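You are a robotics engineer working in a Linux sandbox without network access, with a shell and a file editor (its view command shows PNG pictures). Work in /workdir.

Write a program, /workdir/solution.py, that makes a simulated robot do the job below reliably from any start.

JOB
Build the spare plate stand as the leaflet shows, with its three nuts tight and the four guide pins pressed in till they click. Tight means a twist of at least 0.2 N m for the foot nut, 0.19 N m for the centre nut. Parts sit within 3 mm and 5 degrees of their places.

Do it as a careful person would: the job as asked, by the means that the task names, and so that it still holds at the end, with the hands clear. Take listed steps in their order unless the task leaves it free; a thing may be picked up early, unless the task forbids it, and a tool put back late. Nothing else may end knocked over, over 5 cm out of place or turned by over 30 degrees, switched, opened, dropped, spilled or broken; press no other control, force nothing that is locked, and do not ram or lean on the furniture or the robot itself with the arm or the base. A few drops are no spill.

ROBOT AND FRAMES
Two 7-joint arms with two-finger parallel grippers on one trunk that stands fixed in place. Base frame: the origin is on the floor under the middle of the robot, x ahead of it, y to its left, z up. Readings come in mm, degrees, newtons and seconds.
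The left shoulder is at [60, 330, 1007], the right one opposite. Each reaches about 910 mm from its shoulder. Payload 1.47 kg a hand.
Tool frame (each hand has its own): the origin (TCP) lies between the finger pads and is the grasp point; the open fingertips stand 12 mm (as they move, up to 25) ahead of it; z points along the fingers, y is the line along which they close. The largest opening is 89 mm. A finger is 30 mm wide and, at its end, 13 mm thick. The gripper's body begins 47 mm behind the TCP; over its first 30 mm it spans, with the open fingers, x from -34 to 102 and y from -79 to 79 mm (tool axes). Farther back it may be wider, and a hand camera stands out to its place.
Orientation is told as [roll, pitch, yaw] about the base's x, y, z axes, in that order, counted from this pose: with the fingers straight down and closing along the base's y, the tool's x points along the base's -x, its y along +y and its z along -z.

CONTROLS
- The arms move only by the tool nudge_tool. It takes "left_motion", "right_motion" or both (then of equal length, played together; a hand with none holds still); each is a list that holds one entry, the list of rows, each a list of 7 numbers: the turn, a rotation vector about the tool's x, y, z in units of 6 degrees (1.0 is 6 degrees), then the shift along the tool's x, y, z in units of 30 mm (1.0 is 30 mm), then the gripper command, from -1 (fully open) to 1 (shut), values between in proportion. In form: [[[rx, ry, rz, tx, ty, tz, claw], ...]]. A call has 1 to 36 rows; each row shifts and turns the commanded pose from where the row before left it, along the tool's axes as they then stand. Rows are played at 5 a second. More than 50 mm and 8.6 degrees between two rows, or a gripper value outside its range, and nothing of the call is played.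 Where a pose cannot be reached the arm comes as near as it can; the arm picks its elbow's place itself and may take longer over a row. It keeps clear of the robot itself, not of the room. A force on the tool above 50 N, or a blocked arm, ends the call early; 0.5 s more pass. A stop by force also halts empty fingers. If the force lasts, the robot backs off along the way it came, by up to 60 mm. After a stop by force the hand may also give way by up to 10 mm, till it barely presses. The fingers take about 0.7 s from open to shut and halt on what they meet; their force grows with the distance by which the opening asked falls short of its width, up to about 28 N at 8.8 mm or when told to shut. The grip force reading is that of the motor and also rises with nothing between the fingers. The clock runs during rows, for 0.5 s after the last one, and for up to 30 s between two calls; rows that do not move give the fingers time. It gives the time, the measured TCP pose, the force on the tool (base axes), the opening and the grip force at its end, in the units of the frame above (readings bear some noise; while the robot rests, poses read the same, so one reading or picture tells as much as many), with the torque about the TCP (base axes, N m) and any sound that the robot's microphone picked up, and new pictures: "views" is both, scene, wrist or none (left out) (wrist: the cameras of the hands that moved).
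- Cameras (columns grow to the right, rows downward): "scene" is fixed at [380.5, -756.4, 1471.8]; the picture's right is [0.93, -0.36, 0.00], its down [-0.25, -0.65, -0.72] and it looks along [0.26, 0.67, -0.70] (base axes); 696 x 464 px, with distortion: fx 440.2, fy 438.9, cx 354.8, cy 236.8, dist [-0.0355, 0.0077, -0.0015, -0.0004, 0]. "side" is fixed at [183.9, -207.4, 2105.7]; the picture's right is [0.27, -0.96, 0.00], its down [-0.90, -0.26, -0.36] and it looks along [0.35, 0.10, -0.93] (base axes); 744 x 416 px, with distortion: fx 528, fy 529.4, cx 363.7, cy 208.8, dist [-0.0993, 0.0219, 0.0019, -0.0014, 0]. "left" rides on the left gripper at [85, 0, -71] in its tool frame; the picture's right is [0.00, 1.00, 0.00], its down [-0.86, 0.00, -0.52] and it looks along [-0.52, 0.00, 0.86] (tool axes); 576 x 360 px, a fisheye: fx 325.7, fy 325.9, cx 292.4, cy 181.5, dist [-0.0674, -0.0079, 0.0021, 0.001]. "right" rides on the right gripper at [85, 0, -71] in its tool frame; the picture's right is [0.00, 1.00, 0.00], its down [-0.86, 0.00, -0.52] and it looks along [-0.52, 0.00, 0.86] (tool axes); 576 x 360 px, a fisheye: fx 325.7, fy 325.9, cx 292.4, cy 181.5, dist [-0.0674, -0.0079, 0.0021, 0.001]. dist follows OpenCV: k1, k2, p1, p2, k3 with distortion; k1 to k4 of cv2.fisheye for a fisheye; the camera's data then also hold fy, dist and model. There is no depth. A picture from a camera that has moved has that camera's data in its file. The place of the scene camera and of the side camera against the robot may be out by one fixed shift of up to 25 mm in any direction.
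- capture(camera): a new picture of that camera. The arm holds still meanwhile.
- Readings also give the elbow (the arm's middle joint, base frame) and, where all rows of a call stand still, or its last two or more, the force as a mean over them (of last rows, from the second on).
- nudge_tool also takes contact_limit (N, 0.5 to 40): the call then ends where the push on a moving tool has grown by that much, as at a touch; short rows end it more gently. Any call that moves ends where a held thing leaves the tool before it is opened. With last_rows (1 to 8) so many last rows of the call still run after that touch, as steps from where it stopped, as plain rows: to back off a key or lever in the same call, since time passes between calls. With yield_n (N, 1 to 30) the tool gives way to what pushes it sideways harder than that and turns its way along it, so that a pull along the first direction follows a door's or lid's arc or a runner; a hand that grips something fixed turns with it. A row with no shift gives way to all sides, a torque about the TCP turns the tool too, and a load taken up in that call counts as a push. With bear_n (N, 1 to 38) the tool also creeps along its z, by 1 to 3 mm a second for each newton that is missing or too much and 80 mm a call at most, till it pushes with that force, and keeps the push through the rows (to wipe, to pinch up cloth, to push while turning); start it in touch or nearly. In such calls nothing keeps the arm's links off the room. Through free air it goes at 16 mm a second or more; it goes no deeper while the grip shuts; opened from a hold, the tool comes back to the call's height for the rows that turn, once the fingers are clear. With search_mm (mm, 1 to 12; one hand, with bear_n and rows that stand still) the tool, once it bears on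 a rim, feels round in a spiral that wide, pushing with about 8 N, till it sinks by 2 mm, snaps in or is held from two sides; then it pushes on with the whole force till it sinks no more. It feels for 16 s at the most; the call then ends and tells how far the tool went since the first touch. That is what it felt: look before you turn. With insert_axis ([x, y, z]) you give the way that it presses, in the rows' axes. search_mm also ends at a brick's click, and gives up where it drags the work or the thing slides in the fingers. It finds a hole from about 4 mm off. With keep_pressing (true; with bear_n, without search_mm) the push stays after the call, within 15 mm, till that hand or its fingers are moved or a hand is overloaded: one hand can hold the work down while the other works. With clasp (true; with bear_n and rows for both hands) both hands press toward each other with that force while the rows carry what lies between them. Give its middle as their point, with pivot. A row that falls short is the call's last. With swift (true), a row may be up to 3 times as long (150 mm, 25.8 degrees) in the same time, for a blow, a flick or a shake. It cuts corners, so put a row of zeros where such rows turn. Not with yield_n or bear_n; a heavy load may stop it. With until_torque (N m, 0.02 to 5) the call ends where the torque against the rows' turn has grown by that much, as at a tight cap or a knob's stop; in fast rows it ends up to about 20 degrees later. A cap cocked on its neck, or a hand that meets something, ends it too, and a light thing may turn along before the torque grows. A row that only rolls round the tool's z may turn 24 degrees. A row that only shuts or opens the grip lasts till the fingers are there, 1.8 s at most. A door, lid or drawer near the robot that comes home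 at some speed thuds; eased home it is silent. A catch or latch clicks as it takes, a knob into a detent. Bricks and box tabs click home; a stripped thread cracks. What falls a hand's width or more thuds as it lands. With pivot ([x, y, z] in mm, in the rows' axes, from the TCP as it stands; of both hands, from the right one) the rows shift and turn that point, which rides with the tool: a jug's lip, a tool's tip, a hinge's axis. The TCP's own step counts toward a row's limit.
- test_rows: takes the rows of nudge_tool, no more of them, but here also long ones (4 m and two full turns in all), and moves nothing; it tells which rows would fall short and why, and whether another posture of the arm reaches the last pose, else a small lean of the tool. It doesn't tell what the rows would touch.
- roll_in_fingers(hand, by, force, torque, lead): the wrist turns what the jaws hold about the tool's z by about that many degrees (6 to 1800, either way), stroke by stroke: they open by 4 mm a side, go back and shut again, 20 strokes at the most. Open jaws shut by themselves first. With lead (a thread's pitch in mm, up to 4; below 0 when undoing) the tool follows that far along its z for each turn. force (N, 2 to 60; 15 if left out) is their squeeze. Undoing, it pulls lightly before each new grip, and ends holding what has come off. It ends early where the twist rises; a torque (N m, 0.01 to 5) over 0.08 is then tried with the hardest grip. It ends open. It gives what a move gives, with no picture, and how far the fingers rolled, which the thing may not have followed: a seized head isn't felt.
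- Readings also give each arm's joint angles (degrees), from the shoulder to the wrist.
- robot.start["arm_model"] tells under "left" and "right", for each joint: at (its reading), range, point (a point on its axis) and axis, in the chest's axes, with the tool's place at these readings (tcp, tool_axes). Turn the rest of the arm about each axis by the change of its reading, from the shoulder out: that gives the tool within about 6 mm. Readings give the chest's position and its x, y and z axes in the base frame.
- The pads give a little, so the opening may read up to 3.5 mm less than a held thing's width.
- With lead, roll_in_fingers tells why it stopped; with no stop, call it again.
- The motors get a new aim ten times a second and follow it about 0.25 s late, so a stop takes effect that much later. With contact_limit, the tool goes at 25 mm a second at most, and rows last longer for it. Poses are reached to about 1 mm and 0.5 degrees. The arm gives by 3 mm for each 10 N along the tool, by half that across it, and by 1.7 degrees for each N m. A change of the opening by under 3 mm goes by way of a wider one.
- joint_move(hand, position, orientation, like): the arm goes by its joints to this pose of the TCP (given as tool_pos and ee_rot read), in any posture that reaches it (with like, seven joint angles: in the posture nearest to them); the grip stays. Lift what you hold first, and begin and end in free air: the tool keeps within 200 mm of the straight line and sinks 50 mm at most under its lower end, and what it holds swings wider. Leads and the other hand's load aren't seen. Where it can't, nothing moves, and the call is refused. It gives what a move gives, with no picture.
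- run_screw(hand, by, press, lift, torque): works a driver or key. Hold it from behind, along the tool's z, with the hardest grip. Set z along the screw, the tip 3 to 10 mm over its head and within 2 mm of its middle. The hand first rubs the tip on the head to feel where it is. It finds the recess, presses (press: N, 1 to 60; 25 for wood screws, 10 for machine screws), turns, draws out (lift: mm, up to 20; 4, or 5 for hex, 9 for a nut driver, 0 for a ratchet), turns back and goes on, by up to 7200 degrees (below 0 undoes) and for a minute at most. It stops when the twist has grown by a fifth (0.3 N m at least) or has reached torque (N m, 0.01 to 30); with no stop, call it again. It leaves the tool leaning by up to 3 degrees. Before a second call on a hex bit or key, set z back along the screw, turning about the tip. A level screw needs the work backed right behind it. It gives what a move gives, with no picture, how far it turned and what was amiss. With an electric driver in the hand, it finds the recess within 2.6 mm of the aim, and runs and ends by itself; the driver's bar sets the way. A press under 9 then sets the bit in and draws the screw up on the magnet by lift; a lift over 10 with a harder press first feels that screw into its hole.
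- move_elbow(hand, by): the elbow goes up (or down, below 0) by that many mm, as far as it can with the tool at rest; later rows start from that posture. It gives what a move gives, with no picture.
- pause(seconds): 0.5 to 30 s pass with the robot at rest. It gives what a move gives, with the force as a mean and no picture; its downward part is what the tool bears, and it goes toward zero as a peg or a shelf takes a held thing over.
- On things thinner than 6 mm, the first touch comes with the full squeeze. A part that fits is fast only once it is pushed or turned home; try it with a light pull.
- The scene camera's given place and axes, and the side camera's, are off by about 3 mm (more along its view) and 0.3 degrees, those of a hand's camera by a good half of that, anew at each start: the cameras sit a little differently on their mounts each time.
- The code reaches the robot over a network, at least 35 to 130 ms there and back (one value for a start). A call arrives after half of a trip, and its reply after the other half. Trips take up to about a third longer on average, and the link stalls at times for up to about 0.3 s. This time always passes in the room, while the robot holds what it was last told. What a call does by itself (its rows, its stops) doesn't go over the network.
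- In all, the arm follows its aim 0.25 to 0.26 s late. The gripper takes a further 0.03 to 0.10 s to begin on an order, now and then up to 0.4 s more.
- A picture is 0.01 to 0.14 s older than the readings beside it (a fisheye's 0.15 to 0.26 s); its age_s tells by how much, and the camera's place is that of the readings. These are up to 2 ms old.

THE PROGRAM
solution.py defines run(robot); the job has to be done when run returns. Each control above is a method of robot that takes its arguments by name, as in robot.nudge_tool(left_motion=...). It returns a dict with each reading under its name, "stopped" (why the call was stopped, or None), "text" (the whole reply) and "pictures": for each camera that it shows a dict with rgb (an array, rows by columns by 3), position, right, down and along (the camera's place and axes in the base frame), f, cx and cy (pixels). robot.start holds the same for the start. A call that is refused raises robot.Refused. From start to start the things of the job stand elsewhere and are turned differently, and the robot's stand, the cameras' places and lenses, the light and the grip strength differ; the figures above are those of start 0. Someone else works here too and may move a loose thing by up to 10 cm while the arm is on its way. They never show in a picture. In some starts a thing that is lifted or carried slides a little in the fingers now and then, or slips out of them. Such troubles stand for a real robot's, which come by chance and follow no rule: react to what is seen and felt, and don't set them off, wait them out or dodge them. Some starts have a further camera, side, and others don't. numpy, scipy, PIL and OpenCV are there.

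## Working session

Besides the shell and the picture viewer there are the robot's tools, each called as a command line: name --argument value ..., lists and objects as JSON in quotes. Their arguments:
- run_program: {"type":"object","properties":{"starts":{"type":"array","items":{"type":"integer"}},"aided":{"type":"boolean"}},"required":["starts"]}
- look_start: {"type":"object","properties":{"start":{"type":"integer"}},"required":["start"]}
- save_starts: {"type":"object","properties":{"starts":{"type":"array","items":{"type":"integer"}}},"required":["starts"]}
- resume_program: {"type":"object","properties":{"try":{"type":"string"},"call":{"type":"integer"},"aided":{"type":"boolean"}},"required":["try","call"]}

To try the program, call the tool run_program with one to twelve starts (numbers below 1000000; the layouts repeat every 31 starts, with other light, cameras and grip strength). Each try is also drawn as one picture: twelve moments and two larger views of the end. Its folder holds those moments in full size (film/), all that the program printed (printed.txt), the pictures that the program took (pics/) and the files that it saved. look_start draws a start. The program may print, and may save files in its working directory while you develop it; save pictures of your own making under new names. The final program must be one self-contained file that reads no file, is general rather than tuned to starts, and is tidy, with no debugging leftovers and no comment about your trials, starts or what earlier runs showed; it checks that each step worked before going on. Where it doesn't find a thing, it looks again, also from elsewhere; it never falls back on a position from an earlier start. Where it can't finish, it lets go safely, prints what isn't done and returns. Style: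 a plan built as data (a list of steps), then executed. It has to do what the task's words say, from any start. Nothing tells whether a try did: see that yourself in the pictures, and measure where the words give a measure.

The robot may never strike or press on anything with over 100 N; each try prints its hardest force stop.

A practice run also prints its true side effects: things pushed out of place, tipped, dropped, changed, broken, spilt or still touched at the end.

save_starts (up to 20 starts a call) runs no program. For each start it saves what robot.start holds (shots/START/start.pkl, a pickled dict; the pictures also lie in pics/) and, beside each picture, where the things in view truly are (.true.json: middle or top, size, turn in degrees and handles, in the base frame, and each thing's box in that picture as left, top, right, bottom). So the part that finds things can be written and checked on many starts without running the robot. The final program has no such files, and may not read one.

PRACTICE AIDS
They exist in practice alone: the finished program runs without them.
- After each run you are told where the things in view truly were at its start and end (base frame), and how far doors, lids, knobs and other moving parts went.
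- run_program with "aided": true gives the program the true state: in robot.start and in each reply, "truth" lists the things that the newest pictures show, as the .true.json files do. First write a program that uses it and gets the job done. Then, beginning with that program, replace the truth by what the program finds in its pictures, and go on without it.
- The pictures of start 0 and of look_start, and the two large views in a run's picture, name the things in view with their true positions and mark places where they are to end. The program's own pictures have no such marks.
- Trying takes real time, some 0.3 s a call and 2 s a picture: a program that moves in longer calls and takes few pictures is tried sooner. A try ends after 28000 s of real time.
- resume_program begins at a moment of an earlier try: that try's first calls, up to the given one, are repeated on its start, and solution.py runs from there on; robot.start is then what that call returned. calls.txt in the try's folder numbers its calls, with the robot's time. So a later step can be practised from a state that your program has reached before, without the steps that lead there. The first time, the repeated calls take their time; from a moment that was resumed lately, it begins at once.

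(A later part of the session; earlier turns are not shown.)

run_program --starts '[11,14,15,16]' --aided true

```text
start 11: the program ran to its end; ended at 195 s after 95 calls; force stops 0; side effects: none; picture: runs/014_start11/film.png
truly, at the start (base frame, mm): stand column middle [683.0, 257.0, 808.0], turned -88.0 degrees; stand slide middle [619.0, 70.0, 785.0], turned -138.0 degrees; nest carrier middle [516.0, -220.0, 756.0], turned -4.0 degrees; nest rail middle [432.0, 333.0, 748.0], turned -60.0 degrees; nest rail middle [550.0, 318.0, 748.0], turned 159.0 degrees; foot nut middle [762.0, -1.0, 748.0], turned -162.0 degrees; foot nut middle [526.0, 249.0, 748.0], turned 165.0 degrees; centre nut middle [440.0, 232.0, 746.0], turned 48.0 degrees; guide pin middle [527.0, -498.0, 759.0], turned 42.0 degrees; guide pin middle [571.0, -62.0, 759.0], turned -157.0 degrees; guide pin middle [383.0, -342.0, 759.0], turned 49.0 degrees; guide pin middle [393.0, -399.0, 759.0], turned -58.0 degrees; tin lid middle [380.0, 638.0, 757.0], turned -90.0 degrees; stand base middle [480.0, 25.0, 757.0], turned -90.0 degrees; wooden rest middle [493.0, -225.0, 746.0], turned -75.0 degrees; steriliser tin middle [380.0, 852.0, 758.0], turned -90.0 degrees
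truly, at the end (base frame, mm): stand column middle [516.0, 249.0, 824.0], turned -15.0 degrees; stand slide middle [619.0, 70.0, 785.0], turned -138.0 degrees; nest carrier middle [516.0, -220.0, 756.0], turned -4.0 degrees; nest rail middle [432.0, 333.0, 748.0], turned -60.0 degrees; nest rail middle [550.0, 318.0, 748.0], turned 159.0 degrees; foot nut middle [762.0, -1.0, 748.0], turned -162.0 degrees; foot nut middle [527.0, 248.0, 748.0], turned 165.0 degrees; centre nut middle [440.0, 232.0, 746.0], turned 48.0 degrees; guide pin middle [527.0, -498.0, 759.0], turned 42.0 degrees; guide pin middle [571.0, -62.0, 759.0], turned -157.0 degrees; guide pin middle [383.0, -342.0, 759.0], turned 49.0 degrees; guide pin middle [393.0, -399.0, 759.0], turned -58.0 degrees; leaflet middle [734.0, -265.0, 873.0], turned -90.0 degrees; wooden rest middle [493.0, -225.0, 746.0], turned -75.0 degrees; stand base middle [480.0, 25.0, 757.0], turned -90.0 degrees; tin lid middle [380.0, 638.0, 757.0], turned -90.0 degrees
STEP 0 call 0 t 0 real 0 find the base
STEP 1 call 6 t 9 real 25 find the parts
STEP 2 call 46 t 75 real 136 set the column on the base
STEP 3 call 72 t 128 real 186 put on a foot nut
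put on a foot nut: the left arm was stopped in row 17 (left hand): the held thing left the tool; the commanded pose is now the measured one
STEP 3 call 74 t 134 real 191 put on a foot nut
put on a foot nut: no foot nut can be reached
STEP 3 call 94 t 179 real 245 put on a foot nut
put on a foot nut: no foot nut can be reached
END call 95 t 195 real 265 cpu 63

start 14: the program ran to its end; ended at 617 s after 299 calls; force stops 0; side effects: ps knob is still touched; picture: runs/014_start14/film.png
truly, at the start (base frame, mm): stand column middle [734.0, 87.0, 808.0], turned -4.0 degrees; stand slide middle [574.0, 202.0, 785.0], turned 108.0 degrees; nest carrier middle [495.0, -324.0, 760.0], turned -85.0 degrees; nest rail middle [431.0, 143.0, 748.0], turned 106.0 degrees; nest rail middle [678.0, 340.0, 748.0], turned -2.0 degrees; foot nut middle [599.0, -306.0, 748.0], turned 14.0 degrees; foot nut middle [791.0, 197.0, 748.0], turned -79.0 degrees; centre nut middle [523.0, 102.0, 746.0], turned -154.0 degrees; guide pin middle [456.0, -539.0, 759.0], turned -127.0 degrees; guide pin middle [608.0, -468.0, 759.0], turned 89.0 degrees; guide pin middle [439.0, -199.0, 759.0], turned 62.0 degrees; guide pin middle [612.0, -378.0, 759.0], turned -98.0 degrees; stand base middle [530.0, -75.0, 757.0], turned -90.0 degrees; wooden rest middle [495.0, -324.0, 746.0], turned -85.0 degrees; parts holder middle [530.0, -480.0, 748.0], turned -90.0 degrees; leaflet middle [784.0, -365.0, 873.0], turned -90.0 degrees
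truly, at the end (base frame, mm): stand column middle [529.0, -75.0, 821.0], turned -90.0 degrees; stand slide middle [574.0, 202.0, 785.0], turned 108.0 degrees; nest carrier middle [495.0, -324.0, 760.0], turned -85.0 degrees; nest rail middle [431.0, 143.0, 748.0], turned 106.0 degrees; nest rail middle [678.0, 340.0, 748.0], turned -2.0 degrees; foot nut middle [529.0, 3.0, 767.0], turned 46.0 degrees; foot nut middle [813.0, 274.0, 774.0], turned -86.0 degrees; centre nut middle [523.0, 102.0, 746.0], turned -154.0 degrees; guide pin middle [456.0, -539.0, 759.0], turned -127.0 degrees; guide pin middle [608.0, -468.0, 759.0], turned 89.0 degrees; guide pin middle [439.0, -199.0, 759.0], turned 62.0 degrees; guide pin middle [612.0, -378.0, 759.0], turned -98.0 degrees; parts holder middle [530.0, -480.0, 748.0], turned -90.0 degrees; wooden rest middle [495.0, -324.0, 746.0], turned -85.0 degrees
STEP 0 call 0 t 0 real 0 find the base
STEP 1 call 6 t 10 real 24 find the parts
STEP 2 call 46 t 74 real 125 set the column on the base
STEP 3 call 72 t 124 real 179 put on a foot nut
STEP 4 call 98 t 160 real 218 tighten a foot nut
STEP 5 call 285 t 594 real 739 put on a foot nut
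put on a foot nut: there is no clear path
<run_path>.Trouble: there is no clear path

During handling of the above exception, another exception occurred:

Traceback (most recent call last):
  File "solution.py", line 1378, in run
    (EXPERIMENT if 'EXPERIMENT' in globals() else _run)(Spy(robot))
    ~~~~~~~~~~~~~~~~~~~~~~~~~~~~~~~~~~~~~~~~~~~~~~~~~~~^^^^^^^^^^^^
  File "solution.py", line 1278, in run
    job.recover()
    ~~~~~~~~~~~^^
  File "solution.py", line 1189, in recover
    raise RuntimeError("holding")
RuntimeError: holding

END call 299 t 617 real 760 cpu 32

start 15: the program ran to its end; ended at 411 s after 193 calls; force stops 1, the hardest at 50 N; side effects: ps column is still touched; picture: runs/014_start15/film.png
truly, at the start (base frame, mm): stand column middle [521.0, 331.0, 808.0], turned -92.0 degrees; stand slide middle [524.0, 158.0, 785.0], turned -169.0 degrees; nest carrier middle [582.0, -294.0, 760.0], turned -81.0 degrees; nest rail middle [562.0, 69.0, 748.0], turned -177.0 degrees; nest rail middle [642.0, 284.0, 748.0], turned -93.0 degrees; foot nut middle [752.0, 269.0, 748.0], turned 74.0 degrees; foot nut middle [774.0, -77.0, 748.0], turned 4.0 degrees; centre nut middle [706.0, 71.0, 746.0], turned 169.0 degrees; guide pin middle [660.0, -533.0, 759.0], turned -167.0 degrees; guide pin middle [688.0, -380.0, 759.0], turned -30.0 degrees; guide pin middle [574.0, -570.0, 759.0], turned 80.0 degrees; guide pin middle [521.0, -411.0, 759.0], turned 85.0 degrees; stand base middle [580.0, -75.0, 757.0], turned -90.0 degrees; wooden rest middle [582.0, -294.0, 746.0], turned -81.0 degrees
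truly, at the end (base frame, mm): stand column middle [579.0, -75.0, 821.0], turned 91.0 degrees; stand slide middle [524.0, 158.0, 785.0], turned -169.0 degrees; nest carrier middle [582.0, -294.0, 760.0], turned -81.0 degrees; nest rail middle [562.0, 69.0, 748.0], turned -177.0 degrees; nest rail middle [642.0, 284.0, 748.0], turned -93.0 degrees; foot nut middle [578.0, 4.0, 767.0], turned 39.0 degrees; foot nut middle [840.0, -73.0, 748.0], turned -2.0 degrees; centre nut middle [706.0, 71.0, 746.0], turned 169.0 degrees; guide pin middle [660.0, -533.0, 759.0], turned -167.0 degrees; guide pin middle [688.0, -380.0, 759.0], turned -30.0 degrees; guide pin middle [574.0, -570.0, 759.0], turned 80.0 degrees; guide pin middle [521.0, -411.0, 759.0], turned 85.0 degrees; stand base middle [579.0, -74.0, 757.0], turned -89.0 degrees; wooden rest middle [582.0, -294.0, 746.0], turned -81.0 degrees; parts holder middle [580.0, -480.0, 748.0], turned -90.0 degrees; leaflet middle [834.0, -365.0, 873.0], turned -90.0 degrees
STEP 0 call 0 t 0 real 0 find the base
STEP 1 call 6 t 10 real 25 find the parts
STEP 2 call 46 t 78 real 136 set the column on the base
STEP 3 call 70 t 129 real 186 put on a foot nut
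put on a foot nut: the fingers did not get hold of the foot nut
STEP 3 call 79 t 151 real 201 put on a foot nut
STEP 4 call 107 t 192 real 242 tighten a foot nut
ons)
                 ~~~~~~~~~~~~~~~~~~~~~^^^^^^^^^^^^^^^^^^^^^^^^^^^^^^^^^^^^^^^^^^^^^^^^^^^^^^^^^^^^^^^^
  File "solution.py", line 1299, in call
    r = getattr(s.r, name)(**k); DEV['calls'] += 1; DEV['t'] = r.get('time', DEV['t']) or DEV['t']
    return self._answer()
           ~~~~~~~~~~~~^^
Refused: row 1 steps farther than a row can; nothing moved

END call 192 t 411 real 497 cpu 32

start 16: the program ran to its end; ended at 199 s after 94 calls; force stops 0; side effects: none; picture: runs/014_start16/film.png
truly, at the start (base frame, mm): stand column middle [675.0, 238.0, 808.0], turned -3.0 degrees; stand slide middle [716.0, 26.0, 785.0], turned -11.0 degrees; nest carrier middle [557.0, -340.0, 760.0], turned -89.0 degrees; nest rail middle [545.0, 306.0, 748.0], turned -177.0 degrees; nest rail middle [542.0, 117.0, 748.0], turned 96.0 degrees; foot nut middle [634.0, 109.0, 748.0], turned -36.0 degrees; foot nut middle [653.0, -331.0, 748.0], turned -68.0 degrees; centre nut middle [830.0, -41.0, 746.0], turned 35.0 degrees; guide pin middle [479.0, -230.0, 759.0], turned -74.0 degrees; guide pin middle [561.0, -644.0, 759.0], turned -49.0 degrees; guide pin middle [662.0, -506.0, 759.0], turned 44.0 degrees; guide pin middle [481.0, -475.0, 759.0], turned 72.0 degrees; wooden rest middle [557.0, -340.0, 746.0], turned -89.0 degrees; stand base middle [580.0, -125.0, 757.0], turned -90.0 degrees; tin lid middle [480.0, 488.0, 757.0], turned -90.0 degrees
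truly, at the end (base frame, mm): stand column middle [634.0, 101.0, 824.0], turned 61.0 degrees; stand slide middle [716.0, 26.0, 785.0], turned -11.0 degrees; nest carrier middle [557.0, -340.0, 760.0], turned -89.0 degrees; nest rail middle [545.0, 306.0, 748.0], turned -177.0 degrees; nest rail middle [542.0, 117.0, 748.0], turned 96.0 degrees; foot nut middle [636.0, 107.0, 748.0], turned -35.0 degrees; foot nut middle [653.0, -331.0, 748.0], turned -68.0 degrees; centre nut middle [830.0, -41.0, 746.0], turned 35.0 degrees; guide pin middle [479.0, -230.0, 759.0], turned -74.0 degrees; guide pin middle [561.0, -644.0, 759.0], turned -49.0 degrees; guide pin middle [662.0, -506.0, 759.0], turned 44.0 degrees; guide pin middle [481.0, -475.0, 759.0], turned 72.0 degrees; leaflet middle [806.0, -388.0, 873.0], turned -90.0 degrees; tin lid middle [480.0, 488.0, 757.0], turned -90.0 degrees; wooden rest middle [557.0, -340.0, 746.0], turned -89.0 degrees; stand base middle [580.0, -125.0, 757.0], turned -90.0 degrees
STEP 0 call 0 t 0 real 0 find the base
STEP 1 call 6 t 10 real 25 find the parts
STEP 2 call 46 t 80 real 137 set the column on the base
STEP 3 call 71 t 130 real 186 put on a foot nut
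put on a foot nut: the left arm was stopped in row 27 (left hand): the held thing left the tool; the commanded pose is now the measured one
STEP 3 call 73 t 139 real 193 put on a foot nut
put on a foot nut: no foot nut can be reached
STEP 3 call 93 t 186 real 248 put on a foot nut
put on a foot nut: no foot nut can be reached
END call 94 t 199 real 265 cpu 58
```

```bash
cd /workdir && ls dev dev/src runs | head -100 && wc -l dev/src/* dev/debug.py && cat dev/src/g_job.py
```

```text
dev:
cam0.py
debug.py
e1.py
e2.py
e3.py
e4.py
e5.py
e6.py
e7.py
lib0.py
lib1.py
load.py
mk.py
mont.py
pt.py
src
vt.py
vv.py
x1.py

dev/src:
a_geometry.py
b_parts.py
c_vision.py
d_arm.py
e_bench.py
f_planner.py
g_job.py

runs:
003_start6
004_start6
005_start6
006_start6
007_start6
008_start6
009_start6
010_start0
010_start11
010_start28
010_start4
011_start25
011_start9
012_start1
012_start11
012_start2
013_start11
014_start11
014_start14
014_start15
014_start16
  197 dev/src/a_geometry.py
   64 dev/src/b_parts.py
  214 dev/src/c_vision.py
  192 dev/src/d_arm.py
   88 dev/src/e_bench.py
  207 dev/src/f_planner.py
  318 dev/src/g_job.py
  102 dev/debug.py
 1382 total


# ---------------------------------------------------------------- the work

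@dataclass(eq=False)
class Seat:
    """A part's place on its parent, the height above that at which the two meet, and that at which it rests when set down."""
    kind: Kind
    parent: Kind
    place: tuple
    entry: float
    proud: float = 0.0


HIGH_LOOKOUTS = ((620, 330), (620, -330), (560, 100), (560, -100), (700, 450), (700, -450))
LOOKOUTS = {"left": ((60, 340), (170, 220), (150, 20), (20, 130)), "right": ((20, -450), (0, -280), (110, -130))}
SCATTER = ((0, 0), (0, 0), (1.2, 0), (-1.2, 0), (0, 1.2), (0, -1.2))


class Job:
    def __init__(self, robot):
        self.arms = {hand: Arm(robot, hand) for hand in HANDS}
        self.arm, self.bench, self.seated = None, Bench(), {}
        self.load = self.grasp = self.last_seen = None

    # ---- getting about

    def use(self, hand):
        if self.arm and self.arm.hand != hand:
            self.park()
        self.arm = self.arms[hand]
        return self.arm

    def park(self):
        self.arm.opening = OPEN
        self.travel(tool((400, 450 * side_of(self.arm.hand), 1080), 180))

    def travel(self, pose):
        arm, riding = self.arm, fingers(max(self.arm.opening, self.arm.width))
        if self.load:
            riding += self.load.kind.solids.at(inv(self.grasp))
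        arm.follow(route(arm.hand, arm.pose, pose, riding, self.bench.obstacles(self.load)))

    def look_from(self, hand, pose):
        self.use(hand).opening = OPEN
        self.travel(within_reach(hand, [pose])[0])
        return self.arm.look()

    # ---- finding things

    @property
    def base(self):
        return self.bench.all(BASE)[0]

    def lookout(self, offset):
        return camera_pose(self.base.place + (*offset, 0), 400)

    def find_base(self):
        views = []
        for x, y in HIGH_LOOKOUTS:
            arm, pose = self.arms["left" if y > 0 else "right"], camera_pose((x, y, TABLE), 540)
            if len(views) < 2:
                arm.swing(pose)
                views.append(arm.look())
            else:
                views.append(self.look_from(arm.hand, pose))
            if len(views) > 1:
                self.bench = Bench()
                self.bench.measure_room(views)
                self.bench.discover(views, [BASE])
                if self.bench.all(BASE):
                    return
        raise Trouble("the base is nowhere to be seen")

    def survey(self):
        """Looks over the whole table, checks each arm and its camera against the base, and finds all things."""
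        views, base = [], self.base
        for hand, offsets in LOOKOUTS.items():
            side = side_of(hand)
            poses = [self.lookout(offset) for offset in offsets]
            poses += [camera_pose(base.place + (0, 30 * side, 13), 280, 180 + turn * side, pitch)
                      for turn, pitch in ((0, 5), (90, 15), (-90, 15))]
            own = [self.look_from(hand, pose) for pose in poses]
            mount, pose, support = calibrate(base.pose, own, Solids())
            if support < 0.5:
                raise Trouble(f"the {hand} camera does not show the base clearly")
            base.pose = base.pose if views else pose
            self.arm.mount, self.arm.offset = mount, self.arm.offset + base.place - pose[:3, 3]
            for view in own:
                view.mount, view.given = mount, shifted(view.given, base.place - pose[:3, 3])
            views += own
        self.bench.discover(views, (COLUMN, CARRIER, SLIDE, HOLDER, REST, RAIL, FOOT_NUT, PIN, CENTRE_NUT))

    def search(self):
        """Looks again, from one place after another, for any part whose place is not known."""
        views = []
        places = [(hand, offset) for hand, offsets in LOOKOUTS.items() for offset in offsets]
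        near = self.arm.pose[:2, 3] - self.base.place[:2]
        for hand, offset in sorted(places, key=lambda place: (self.arms[place[0]] is not self.arm, norm(place[1] - near))):
            if not self.bench.missing(PARTS):
                return
            views.append(self.look_from(hand, self.lookout(offset)))
            self.bench.review(views[-1])
            self.bench.discover(views, self.bench.missing(PARTS))

    # ---- picking up

    def approach(self, move):
        """Brings the open hand round the part. Returns False if things are no longer where the plan took them to be."""
        thing, arm = move.thing, self.use(move.hand)
        arm.opening = move.grip.opening
        self.travel(raised(thing.pose @ move.held, HOVER))
        view = arm.look()
        if self.bench.review(view):
            return False
        pose, support = self.bench.fit(thing, [view], 6)
        if support < 0.5:
            self.bench.things.remove(thing)
            return False
        shift, thing.pose = np.abs(apply(pose, thing.kind.skin) - apply(thing.pose, thing.kind.skin)).max(), pose
        if shift > 4:
            return False
        target = thing.pose @ move.held
        for height in (HOVER / 2, 4):
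            if arm.feel(raised(target, height), 8):
                raise Trouble(f"the hand met something on its way down to the {thing.kind.name}")
        arm.settle(target, 1.0)
        return True

    def take(self, move):
        """Shuts the hand on the part, lifts it a little and sees how it sits between the fingers."""
        thing, arm = move.thing, self.arm
        arm.grip(0)
        if not -5 < arm.width - move.grip.width < 2.5:
            self.bench.things.remove(thing)
            raise Trouble(f"the fingers did not get hold of the {thing.kind.name}")
        self.load, self.grasp = thing, move.held
        self.check_load(arm.look())
        arm.go(raised(arm.pose, 25), 12)

    def see_load(self, view, guess):
        """The pose of the load in a view, which may have slid or turned between the fingers."""
        kind, others, pivot = self.load.kind, self.bench.solids(self.load), self.arm.pose
        fits = [refine(kind, pivot @ twist((x, 0, z, 0, 0, 0)) @ inv(pivot) @ guess, [view], others,
                       (3, 0.5, 3, 0.5, 3, 1), (12, 8, 5, 3, 2, 2), pivot) for x, z in ((0, 0), (0, 4), (4, 2), (-4, 2), (0, 8), (0, -4))]
        return max(fits, key=lambda fit: fit[1] - 0.004 * norm(fit[0][:3, 3] - guess[:3, 3]))

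    def check_load(self, view):
        self.load.pose, support = self.see_load(view, self.arm.pose @ inv(self.grasp))
        self.grasp = inv(self.load.pose) @ self.arm.pose

    # ---- setting down

    def take_aim(self, parent):
        """Sees in one picture how the load sits in the hand and where its parent stands."""
        view = self.arm.look()
        self.check_load(view)
        if parent.kind is not BASE:
            parent.pose, _ = refine(parent.kind, parent.pose, [view], self.bench.solids(parent), (1, 1, 0.3, 0.05, 0.05, 1), (6, 4, 3, 2, 2))

    def let_go(self, opening, rise):
        arm = self.arm
        self.load.pose, self.load = arm.pose @ inv(self.grasp), None
        arm.grip(opening)
        arm.go(raised(arm.pose, rise))

    def set_aside(self, move):
        arm, thing = self.arm, self.load
        self.travel(raised(move.goal, 25) @ self.grasp)
        self.check_load(arm.look())
        arm.go(raised(move.goal, 8) @ self.grasp)
        arm.feel(raised(move.goal, -3) @ self.grasp, 4)
        self.let_go(move.grip.opening, HOVER)
        thing.pose = move.goal

    def set_in(self, move, seat):
        arm, thing, parent = self.arm, self.load, self.bench.all(seat.parent)[0]
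        inside = inv(parent.pose) @ move.goal

        def over(height, offset=(0, 0)):
            return shifted(parent.pose @ inside, (*offset, height)) @ self.grasp

        def height():
            return (arm.pose @ inv(self.grasp) - parent.pose @ inside)[2, 3]

        self.travel(over(seat.entry + 22))
        self.take_aim(parent)
        for offset in SCATTER:
            arm.go(over(seat.entry + 9))
            self.take_aim(parent)
            arm.settle(over(seat.entry + 4, offset), 0.7, inv(self.grasp)[:3, 3])
            note("error", (arm.pose @ inv(self.grasp) - parent.pose @ inside)[:3, 3])
            arm.feel(over(max(seat.entry - 7, seat.proud - 3), offset), 8)
            note("height", height())
            for _ in range(6):
                before = height()
                if not seat.proud + 1 < before < seat.entry - 2.5:
                    break
                arm.feel(raised(arm.pose, seat.proud - 3 - before), 10)
                note("height", height())
                if height() > before - 0.5:
                    break
            if height() < seat.proud + 2:
                self.let_go(move.grip.opening, seat.entry + 20)
                thing.pose, thing.loose, self.seated[seat] = raised(parent.pose @ inside, seat.proud), False, thing
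                view = arm.look()
                thing.pose, support = refine(thing.kind, thing.pose, [view], self.bench.solids(thing), (1, 1, 0.3, 0.05, 0.05, 1), (6, 4, 3, 2, 2))
                return
        raise Trouble(f"the {thing.kind.name} does not go into its place")

    def carry_out(self, move, seat=None):
        if self.approach(move):
            self.take(move)
            if move.purpose == "fit":
                self.set_in(move, seat)
            else:
                self.set_aside(move)

    def recover(self):
        """After trouble: puts down what the hand still holds and gets clear."""
        arm = self.arm
        if self.load and arm.width < 5:
            self.bench.things.remove(self.load)
            self.load = None
            note("DROP", [(t["name"], t["centre"], t["tilt"]) for t in (arm.look(), DEV["truth"])[1] or []])
        if self.load:
            raise RuntimeError("holding")
        arm.go(raised(arm.pose, 30))

    # ---- the steps

    def place_of(self, seat):
        return self.bench.all(seat.parent)[0].pose @ frame(seat.place)

    def fit(self, seat):
        for _ in range(8):
            self.search()
            move = plan_move(self.bench, self.bench.all(seat.kind, loose=True), self.place_of(seat), seat.entry + 20)
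            if move is None:
                raise Trouble(f"no {seat.kind.name} can be reached")
            self.carry_out(move, seat)
            if seat in self.seated:
                return
        raise Trouble(f"the {seat.kind.name} is still not in its place")

    def tighten(self, seat):
        nut, place = self.seated[seat], self.place_of(seat)
        hand, grip, first, last = plan_strokes(self.bench, seat.kind, place, nut)
        arm, height = self.use(hand), seat.proud

        def sweep(start, end, step):
            return [frame(place[:3, 3] + (0, 0, height), yaw) @ grip.pose
                    for yaw in np.linspace(start, end, math.ceil(abs(start - end) / step) + 1)]

        arm.opening = grip.opening
        self.travel(raised(sweep(first, last, 8)[0], 25))
        arm.feel(sweep(first, last, 8)[0], 8)
        for stroke in range(80):
            poses = sweep(first, last, 8)
            stopped = arm.play(poses[:1] + poses, [grip.opening] + [0] * len(poses), until_torque=0.3)
            if stopped or -arm.torque_about(place[:3, 3]) > 0.15:
                arm.wait()
                note("torque", stroke, arm.torque_about(place[:3, 3]), tool_angles(arm.pose)[0], arm.force)
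                if -arm.torque_about(place[:3, 3]) > 0.15:
                    break
            here = first + wrap(tool_angles(arm.pose)[0] - first)
            height = max(0, height - (first - here) / 360)
            poses = [arm.pose] + sweep(here, first, 20)[1:]
            arm.play(poses, [grip.opening] * len(poses), swift=True)
        for _ in range(10):
            if -arm.torque_about(place[:3, 3]) > 0.5:
                break
            arm.play([turned(arm.pose, place[:3, 3], -2)])
            arm.wait()
            note("torque", arm.torque_about(place[:3, 3]), tool_angles(arm.pose)[0], arm.force)
        nut.pose = place
        arm.grip(grip.opening)
        arm.go(raised(arm.pose, 30))


COLUMN_SEAT = Seat(COLUMN, BASE, (0, 0, 13), 21)
FOOT_NUT_SEATS = [Seat(FOOT_NUT, BASE, (x, y, 19), 15, 6) for x, y in pair(78)]
SLIDE_SEAT = Seat(SLIDE, COLUMN, (0, 0, 81), 55)
CARRIER_SEAT = Seat(CARRIER, SLIDE, (0, 0, 68), 23)
CENTRE_NUT_SEAT = Seat(CENTRE_NUT, SLIDE, (0, 0, 78), 13, 5)
RAIL_SEATS = [Seat(RAIL, CARRIER, (0, y, 10), 7) for y in (31.5, -31.5)]
PIN_SEATS = [Seat(PIN, CARRIER, (x, y, 2), 8, 3) for x, y in corners(62, 50)]

PLAN = [
    ("find the base", Job.find_base),
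    ("find the parts", Job.survey),
    ("set the column on the base", Job.fit, COLUMN_SEAT),
    ("put on a foot nut", Job.fit, FOOT_NUT_SEATS[0]),
    ("tighten a foot nut", Job.tighten, FOOT_NUT_SEATS[0]),
    ("put on a foot nut", Job.fit, FOOT_NUT_SEATS[1]),
    ("tighten a foot nut", Job.tighten, FOOT_NUT_SEATS[1]),
    ("put the slide in the column", Job.fit, SLIDE_SEAT),
    ("lay the carrier on the slide", Job.fit, CARRIER_SEAT),
    ("put on the centre nut", Job.fit, CENTRE_NUT_SEAT),
    ("tighten the centre nut", Job.tighten, CENTRE_NUT_SEAT),
    ("lay a rail", Job.fit, RAIL_SEATS[0]),
    ("lay a rail", Job.fit, RAIL_SEATS[1]),
    ("put in a pin", Job.fit, PIN_SEATS[0]),
]


def run(robot):
    job = Job(robot)
    for title, action, *details in PLAN:
        for _ in range(3):
            try:
                action(job, *details)
                break
            except Trouble as trouble:
                print(f"{title}: {trouble}")
                job.recover()
        else:
            return
```

```bash
cd /workdir && cat dev/src/a_geometry.py dev/src/b_parts.py dev/src/d_arm.py
```

```text
"""Builds the spare plate stand from the leaflet.

The hand cameras find the parts and keep a model of the table up to date, a
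planner picks a hand, a grasp and a clear path for each part, and the steps of
PLAN are carried out in order, each checked before the next one begins.
Lengths are in mm, angles in degrees, poses are 4 x 4 matrices in the base frame.
"""
import itertools
import math
from dataclasses import dataclass, field, replace

import cv2
import numpy as np
from numpy.linalg import inv, norm
from scipy.spatial.transform import Rotation

HANDS = ("left", "right")
TABLE = 740.0


class Trouble(Exception):
    """Something did not go as planned."""


# ---------------------------------------------------------------- geometry

def frame(place=(0, 0, 0), yaw=0.0, pitch=0.0, roll=0.0):
    (cy, sy), (cp, sp), (cr, sr) = ((math.cos(a), math.sin(a)) for a in map(math.radians, (yaw, pitch, roll)))
    return np.array([[cy * cp, cy * sp * sr - sy * cr, cy * sp * cr + sy * sr, place[0]],
                     [sy * cp, sy * sp * sr + cy * cr, sy * sp * cr - cy * sr, place[1]],
                     [-sp, cp * sr, cp * cr, place[2]],
                     [0.0, 0.0, 0.0, 1.0]])


def twist(amounts):
    """The small motion given by three shifts and three turns about x, y and z."""
    return frame(amounts[:3], *amounts[:2:-1])


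def apply(pose, points):
    return np.asarray(points, float) @ pose[:3, :3].T + pose[:3, 3]


def shifted(pose, by):
    return frame(by) @ pose


def raised(pose, by):
    return shifted(pose, (0, 0, by))


def turned(pose, centre, angle):
    """The pose after a turn about the vertical through a point."""
    return frame(centre, angle) @ frame(-np.asarray(centre)) @ pose


def heading(vector):
    return math.degrees(math.atan2(vector[1], vector[0]))


def wrap(angle):
    return (angle + 180) % 360 - 180


def turn_between(a, b):
    return math.degrees(math.acos(np.clip((np.trace(a[:3, :3].T @ b[:3, :3]) - 1) / 2, -1, 1)))


class Solids:
    """A union of boxes and cylinders, each with its own frame and half sizes."""

    def __init__(self, poses=(), halves=(), rounds=()):
        self.poses = np.reshape(poses, (-1, 4, 4)).astype(float)
        self.halves = np.reshape(halves, (-1, 3)).astype(float)
        self.rounds = np.array(rounds, bool)

    def __add__(self, other):
        return Solids(np.concatenate([self.poses, other.poses]), np.concatenate([self.halves, other.halves]),
                      np.concatenate([self.rounds, other.rounds]))

    def __iter__(self):
        return (Solids(*one) for one in zip(self.poses, self.halves, self.rounds[:, None]))

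    def at(self, pose):
        return Solids(pose @ self.poses, self.halves, self.rounds)

    def grown(self, by):
        return Solids(self.poses, self.halves + by, self.rounds)

    def local(self, points):
        return (np.asarray(points, float)[None] - self.poses[:, None, :3, 3]) @ self.poses[:, :3, :3]

    def distances(self, points):
        """The signed distance of every point from every solid."""
        local = self.local(points)
        out = np.abs(local) - self.halves[:, None]
        radial = np.hypot(local[self.rounds, :, 0], local[self.rounds, :, 1]) - self.halves[self.rounds, :1]
        out[self.rounds, :, 0], out[self.rounds, :, 1] = radial, -np.inf
        return norm(np.maximum(out, 0), axis=2) + np.minimum(out.max(axis=2), 0)

    def distance(self, points):
        return self.distances(points).min(axis=0, initial=np.inf)

    def only(self, keep):
        return Solids(self.poses[keep], self.halves[keep], self.rounds[keep])

    def near(self, point, radius):
        return self.only(self.distances([point])[:, 0] < radius)

    def gaps(self, poses, others, rise=0.0):
        """The least room between these solids, set at each pose and swept up by rise, and each of the others."""
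        mine = poses[:, None] @ self.poses
        mine[..., 2, 3] += rise / 2
        found = others.distances(mine[..., :3, 3].reshape(-1, 3)).T.reshape(*mine.shape[:2], -1)
        found -= norm(self.halves, axis=1)[:, None] + rise / 2
        pose, own, other = np.nonzero(found < 30)
        a, b = mine[pose, own], others.poses[other]
        axes_a, axes_b = a[:, :3, :3].transpose(0, 2, 1), b[:, :3, :3].transpose(0, 2, 1)
        axes = np.concatenate([axes_a, axes_b, np.cross(axes_a[:, :, None], axes_b[:, None]).reshape(-1, 9, 3) + 1e-9], axis=1)
        axes /= norm(axes, axis=2, keepdims=True)
        room = np.abs(axes @ (b - a)[:, :3, 3:])[..., 0] - np.abs(axes[..., 2]) * rise / 2
        for placed, halves, rounds in ((a, self.halves[own], self.rounds[own]), (b, others.halves[other], others.rounds[other])):
            x, y, z = (np.abs(axes @ placed[:, :3, :3]) * halves[:, None]).transpose(2, 0, 1)
            room -= np.where(rounds[:, None], np.hypot(x, y), x + y) + z
        found[pose, own, other] = room.max(axis=1, initial=-np.inf)
        return found.min(axis=1)

    def hides(self, eye, points):
        """For each point, whether a solid lies between it and the eye."""
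        start = self.local([eye])
        ray = self.local(points) - start + 1e-9
        one, two = (-self.halves[:, None] - start) / ray, (self.halves[:, None] - start) / ray
        enter, leave = np.minimum(one, two), np.maximum(one, two)
        start, ray = start[self.rounds, :, :2], ray[self.rounds, :, :2]
        square = (ray * ray).sum(axis=2)
        middle = -(ray * start).sum(axis=2) / square
        spread = np.sqrt(np.maximum(middle ** 2 - ((start * start).sum(axis=2) - self.halves[self.rounds, :1] ** 2) / square, 0))
        enter[self.rounds, :, 0], leave[self.rounds, :, 0] = middle - spread, middle + spread
        enter, leave = enter.max(axis=2), leave.min(axis=2)
        return ((enter < leave) & (enter < 1) & (leave > 0)).any(axis=0)

    def skin(self, step):
        """Points spread over the surface."""
        found = [np.zeros((0, 3))]
        for pose, half, is_round in zip(self.poses, self.halves, self.rounds):
            grid = np.stack(np.meshgrid(*(np.linspace(-1, 1, int(2 * h / step) + 2) for h in half)), -1).reshape(-1, 3)
            grid = grid[np.abs(grid).max(axis=1) == 1]
            if is_round:
                grid[:, :2] *= (np.abs(grid[:, :2]).max(axis=1) / (norm(grid[:, :2], axis=1) + 1e-9))[:, None]
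            found.append(apply(pose, grid * half))
        return np.concatenate(found)

    def rims(self, step):
        """Points along all edges, as rows of: place, normal of one face, normal of the other."""
        found = [np.zeros((0, 3, 3))]
        for pose, half, is_round in zip(self.poses, self.halves, self.rounds):
            axes, rows = np.eye(3), []
            if is_round:
                for angle in np.linspace(0, math.tau, max(12, int(math.tau * half[0] / step)), endpoint=False):
                    out = np.array([math.cos(angle), math.sin(angle), 0])
                    rows += [(half * (out + end), out, end) for end in (axes[2], -axes[2])]
            else:
                for axis, one, two in itertools.product(range(3), (1, -1), (1, -1)):
                    count = max(1, int(2 * half[axis] / step))
                    normals = one * axes[axis - 1], two * axes[axis - 2]
                    rows += [(half * (sum(normals) + along * axes[axis]), *normals)
                             for along in (2 * np.arange(count) + 1) / count - 1]
            rows = np.array(rows) @ pose[:3, :3].T
            rows[:, 0] += pose[:3, 3]
            found.append(rows)
        return np.concatenate(found)


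def block(xs, ys, zs):
    low, high = np.sort(np.array([xs, ys, zs], float), axis=1).T
    return Solids(frame((low + high) / 2), (high - low) / 2, [False])


def slab(length, width, zs, places=((0, 0),)):
    return union(block((x - length / 2, x + length / 2), (y - width / 2, y + width / 2), zs) for x, y in places)


def rod(diameter, zs, places=((0, 0),)):
    boxes = slab(diameter, diameter, zs, places)
    return Solids(boxes.poses, boxes.halves, ~boxes.rounds)


def union(solids):
    return sum(solids, Solids())


def pair(x):
    return [(x, 0), (-x, 0)]


def corners(x, y):
    return [(x, y), (x, -y), (-x, y), (-x, -y)]


# ---------------------------------------------------------------- the things on the table

@dataclass(eq=False)
class Kind:
    """A type of thing. Its frame lies in the middle of its underside, with x along its length."""
    name: str
    colours: tuple
    solids: Solids
    holes: Solids = field(default_factory=Solids)
    is_round: bool = False
    count: int = 1
    bevel: float = 0.0
    faint: Solids = field(default_factory=Solids)

    def __post_init__(self):
        self.skin = self.solids.skin(6)
        self.height = self.skin[:, 2].max()
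        self.radius = norm(self.skin[:, :2], axis=1).max()
        step = np.clip(self.radius / 20, 1.5, 8)
        rims = self.solids.rims(step)
        filled = sum(self.solids.distance(rims[:, 0] + 0.2 * (a * rims[:, 1] + b * rims[:, 2])) < 0
                     for a, b in corners(1, 1))
        rims[:, 0] -= self.bevel * (rims[:, 1] + rims[:, 2])
        mouths = self.holes.rims(step)
        mouths = mouths[self.solids.distance(mouths[:, 0] + 0.2 * mouths[:, 2]) > 0]
        self.edges = np.concatenate([rims[filled == 1], mouths])


BASE = Kind("base", ("dark",), slab(230, 130, (0, 13)) + rod(6, (13, 34), pair(78)), bevel=0.3)
COLUMN = Kind("column", ("metal",), slab(190, 56, (0, 6)) + slab(80, 42, (6, 136)),
              rod(8.5, (0, 6), pair(78)) + slab(74, 36, (3, 136)))
SLIDE = Kind("slide", ("dark",), slab(73, 35, (0, 55)) + slab(81, 43, (55, 68))
             + rod(6, (68, 91)) + rod(6, (68, 76), pair(28)), faint=slab(80, 40, (-1, 3)))
CARRIER = Kind("carrier", ("metal",), slab(94, 48, (0, 10)) + slab(30, 120, (0, 10), pair(62))
               + rod(5, (10, 17), corners(54, 31.5)), rod(8.5, (0, 10), [(0, 0)] + pair(28)) + rod(9.5, (0, 10), corners(62, 50)))
RAIL = Kind("rail", ("blue",), slab(122, 18, (0, 16)), count=2)
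FOOT_NUT = Kind("foot nut", ("orange", "wood"), rod(25.3, (0, 16)) + rod(27.4, (1, 15)), rod(7.2, (0, 16)) + rod(10.6, (0, 16)),
                is_round=True, count=2, faint=rod(30, (14, 15.5)) + rod(30, (-1, 0.5)))
CENTRE_NUT = Kind("centre nut", ("metal", "wood"), rod(23.2, (0, 13)) + rod(25.6, (1, 12)), rod(7.2, (0, 13)) + rod(10.6, (0, 13)),
                  is_round=True, faint=rod(30, (11, 12.5)) + rod(30, (-1, 0.5)))
PIN = Kind("guide pin", ("red",), rod(7, (0, 8)) + rod(14, (8, 29)) + rod(6.5, (29, 39)), is_round=True, count=4,
           faint=rod(16, (28.5, 38.5)) + rod(16, (-1, 2)))
HOLDER = Kind("parts holder", ("dark",), slab(84, 84, (0, 17)))
REST = Kind("wooden rest", ("wood", "orange"), slab(102, 10, (0, 12)) + slab(10, 76, (0, 12), pair(56)))
LEAFLET = Kind("leaflet", ("metal", "dark", "blue", "red", "orange", "wood"), slab(420, 193, (0, 2)))
LEAFLET_BOARD = Kind("leaflet's board", (), slab(420, 2, (0, 328)).at(frame((0, -96, 0), roll=-36)))
PARTS = (COLUMN, CARRIER, SLIDE, RAIL, FOOT_NUT, PIN, CENTRE_NUT)


@dataclass(eq=False)
class Thing:
    kind: Kind
    pose: np.ndarray
    loose: bool = True

    @property
    def place(self):
        return self.pose[:3, 3]

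    @property
    def solids(self):
        return self.kind.solids.at(self.pose)


# ---------------------------------------------------------------- the arms

FINGERS_DOWN = np.diag([-1.0, 1.0, -1.0, 1.0])
OPEN = 89.0
CAMERA, CAMERA_AXIS = np.array([85.0, 0.0, -71.0]), np.array([-0.515, 0.0, 0.857])
PALM = (block((-32, 32), (-53, 53), (-47, -150)) + block((-9, 9), (-86, 86), (-45, -90)) + block((-58, -32), (-18, 18), (-78, -117))
        + block((70, 110), (-16, 16), (-62, -99)) + block((32, 80), (-10, 10), (-85, -135)) + rod(84, (-150, -290))).grown(3)
UPPER_ARM, FOREARM, ELBOW_BENDS, WRIST_BACK, WRIST_OFFSET, LINK_RADIUS = 297.7, 351.2, (10.16, 12.75), 247.0, 76.0, 55.0
FULL_STRETCH = 640.0


def tool(place, yaw=0.0, pitch=0.0, roll=0.0):
    return frame(place, yaw, pitch, roll) @ FINGERS_DOWN


def tool_angles(pose):
    """Yaw, pitch and roll of a tool pose."""
    return Rotation.from_matrix((pose @ FINGERS_DOWN)[:3, :3]).as_euler("ZYX", degrees=True)


def fingertip(opening):
    """How far the fingertips stand ahead of the TCP."""
    return float(np.interp(opening, (0, 13, 26, 45, 67, 89), (24.3, 25.3, 25.0, 23.5, 19.5, 12.5)))


def fingers(opening):
    tip, inner = fingertip(opening), opening / 2
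    return union(block((-half, half), (side * inner, side * (inner + thick)), zs) for side in (1, -1)
                 for half, thick, zs in ((15, 13, (tip, tip - 34)), (15, 21, (tip - 34, tip - 46)), (13, 32, (tip - 46, -50))))


def camera_pose(target, distance, yaw=180.0, pitch=31.0):
    """The tool pose at which its camera looks at a target from a distance; straight down unless told otherwise."""
    return tool(target, yaw, pitch) @ frame(-CAMERA - distance * CAMERA_AXIS)


def side_of(hand):
    return 1 if hand == "left" else -1


def shoulder(hand):
    return np.array([60.0, 330.0 * side_of(hand), 1007.0])


def outward(hand, place):
    """The tool's yaw at which the last joint is in the middle of its range."""
    return 180 + heading(place - shoulder(hand))


class Posture:
    """How an arm stands, elbow up, for each of a list of tool poses."""

    def __init__(self, hand, poses):
        poses = np.reshape(poses, (-1, 4, 4))
        across, along = poses[:, :3, 0], poses[:, :3, 2]
        hub = poses[:, :3, 3] - WRIST_BACK * along - shoulder(hand)
        forearm = np.column_stack([hub[:, :2], -0.5 * norm(hub[:, :2], axis=1)])

        def dot(a, b):
            return (a * b).sum(axis=1)

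        def square_to_tool(vector):
            return vector - dot(vector, along)[:, None] * along

        def pointing(rise):
            return np.column_stack([np.cos(rise) * np.cos(bearing), np.cos(rise) * np.sin(bearing), np.sin(rise)])

        ahead = square_to_tool(hub * (1, 1, 0))
        ahead /= norm(ahead, axis=1, keepdims=True)
        for _ in range(8):
            offset = square_to_tool(forearm)
            offset += np.maximum(0.3 - dot(offset, ahead), 0)[:, None] * ahead
            offset /= norm(offset, axis=1, keepdims=True)
            wrist = hub - WRIST_OFFSET * offset
            self.stretch = norm(wrist, axis=1)
            span = np.clip(self.stretch, 60, UPPER_ARM + FOREARM - 0.01)
            bearing, rise = np.arctan2(wrist[:, 1], wrist[:, 0]), np.arcsin(wrist[:, 2] / self.stretch)
            upper = np.arccos((UPPER_ARM ** 2 + span ** 2 - FOREARM ** 2) / (2 * UPPER_ARM * span))
            lower = np.arccos((FOREARM ** 2 + span ** 2 - UPPER_ARM ** 2) / (2 * FOREARM * span))
            forearm = pointing(rise - lower - math.radians(ELBOW_BENDS[1]))
        level, hinge, sign = np.cross((0, 0, 1), pointing(0 * rise)), np.cross(offset, along), -side_of(hand)
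        self.joints = np.degrees(np.column_stack([
            sign * bearing, np.pi / 2 - rise - upper, 0 * rise, upper + lower,
            sign * np.arctan2(dot(np.cross(level, hinge), forearm), dot(level, hinge)), np.arctan2(dot(forearm, offset), dot(forearm, along)),
            sign * np.arctan2(dot(np.cross(offset, across), along), dot(offset, across))]))
        self.joints += (0, -ELBOW_BENDS[0], 0, sum(ELBOW_BENDS), 0, 0, 0)
        self.links = shoulder(hand) + wrist[:, None] - np.array([0, 60, 120])[:, None] * forearm[:, None]

    @property
    def strain(self):
        """How near the arm is to its limits: 0 at ease, infinite beyond them."""
        _, _, _, elbow, roll, bend, spin = self.joints.T
        used = np.array([(self.stretch - 600) / (FULL_STRETCH - 600), (elbow - 145) / 20, (np.abs(roll) - 60) / 50,
                         (35 - bend) / 55, (bend - 125) / 25, (np.abs(spin) - 100) / 50]).clip(0)
        return np.where(used.max(axis=0) > 1, np.inf, (used ** 2).sum(axis=0) + np.abs(spin) / 400)


def within_reach(hand, poses):
    """The poses, each drawn toward the shoulder as far as the arm needs."""
    poses = np.array(poses)
    for _ in range(4):
        inward = (shoulder(hand) - poses[:, :3, 3]) * (1, 1, 0)
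        excess = np.maximum(Posture(hand, poses).stretch - FULL_STRETCH + 0.5, 0)
        poses[:, :3, 3] += inward * (1.05 * excess / norm(inward, axis=1))[:, None]
    return list(poses)


def line(hand, start, end, step=40.0, turn=7.5):
    """Poses along the straight way from one pose to another, never winding the wrist through its limit."""
    first, last = tool_angles(start), tool_angles(end)
    for angles, pose in ((first, start), (last, end)):
        middle = outward(hand, pose[:3, 3])
        angles[0] = middle + wrap(angles[0] - middle)
    way = end[:3, 3] - start[:3, 3]
    count = max(1, math.ceil(max(norm(way) / step, norm(last - first) / turn)))
    return [tool(start[:3, 3] + way * t, *(first + (last - first) * t)) for t in np.arange(1, count + 1) / count]


class Arm:
    def __init__(self, robot, hand):
        self.robot, self.hand, self.reply = robot, hand, robot.start
        self.opening, self.mount, self.offset = OPEN, np.eye(4), np.zeros(3)

    def read(self, name):
        return np.array(self.reply[f"{self.hand}_{name}"], float)

    @property
    def pose(self):
        return tool(self.read("tool_pos") + self.offset, *self.read("ee_rot")[::-1])

    @property
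    def width(self):
        return float(self.read("gripper_width"))

    @property
    def force(self):
        return self.read("ft_force")

    def torque_about(self, point):
        """The torque on the tool about the vertical through a point, in N m."""
        return self.read("torque")[2] + np.cross(self.pose[:3, 3] - point, self.force)[2] / 1000

    def play(self, poses, openings=None, **options):
        """Moves through the poses, starting from the measured one. Returns why it was stopped, if it was."""
        openings = openings or [self.opening] * len(poses)
        rows, last = [], self.pose
        for pose, opening in zip(poses, openings):
            change, last = inv(last) @ pose, pose
            turn = Rotation.from_matrix(change[:3, :3]).as_rotvec(degrees=True)
            rows.append(np.round([*turn / 6, *change[:3, 3] / 30, np.clip(1 - 2 * opening / OPEN, -1, 1)], 6).tolist())
        for first in range(0, len(rows), 36):
            self.reply = self.robot.nudge_tool(**{f"{self.hand}_motion": [rows[first:first + 36]]}, **options)
            if self.reply["stopped"]:
                break
        self.opening = openings[-1]
        return self.reply["stopped"]

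    def follow(self, poses):
        stopped = self.play(poses)
        if stopped:
            raise Trouble(f"the {self.hand} arm was {stopped}")

    def go(self, pose, step=20.0):
        self.follow(line(self.hand, self.pose, pose, step))

    def feel(self, pose, limit):
        """Goes straight toward a pose until the tool meets that much resistance. Returns whether it did."""
        return bool(self.play(line(self.hand, self.pose, pose, 15), contact_limit=limit))

    def settle(self, pose, tolerance, point=(0, 0, 0)):
        """Goes to a pose nearby, and again while a point that rides with the tool reads too far off."""
        for _ in range(3):
            if norm((apply(pose, point) - apply(self.pose, point)) * (1, 1, 0.6)) > tolerance or turn_between(pose, self.pose) > 1:
                self.go(pose)

    def grip(self, opening):
        self.play([self.pose], [opening])

    def wait(self, seconds=0.5):
        self.reply = self.robot.pause(seconds=seconds)

    def swing(self, pose):
        """Goes to a pose through free air by the joints, ending with the elbow up."""
        self.reply = self.robot.joint_move(hand=self.hand, position=pose[:3, 3].tolist(), orientation=tool_angles(pose)[::-1].tolist(),
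                                           like=Posture(self.hand, pose).joints[0].tolist())

    def look(self):
        self.wait()
        picture = self.robot.capture(camera=self.hand)["pictures"][self.hand]
        return View(picture, fingers(self.width).grown(1.5).at(self.pose), self.mount, self.offset)
```

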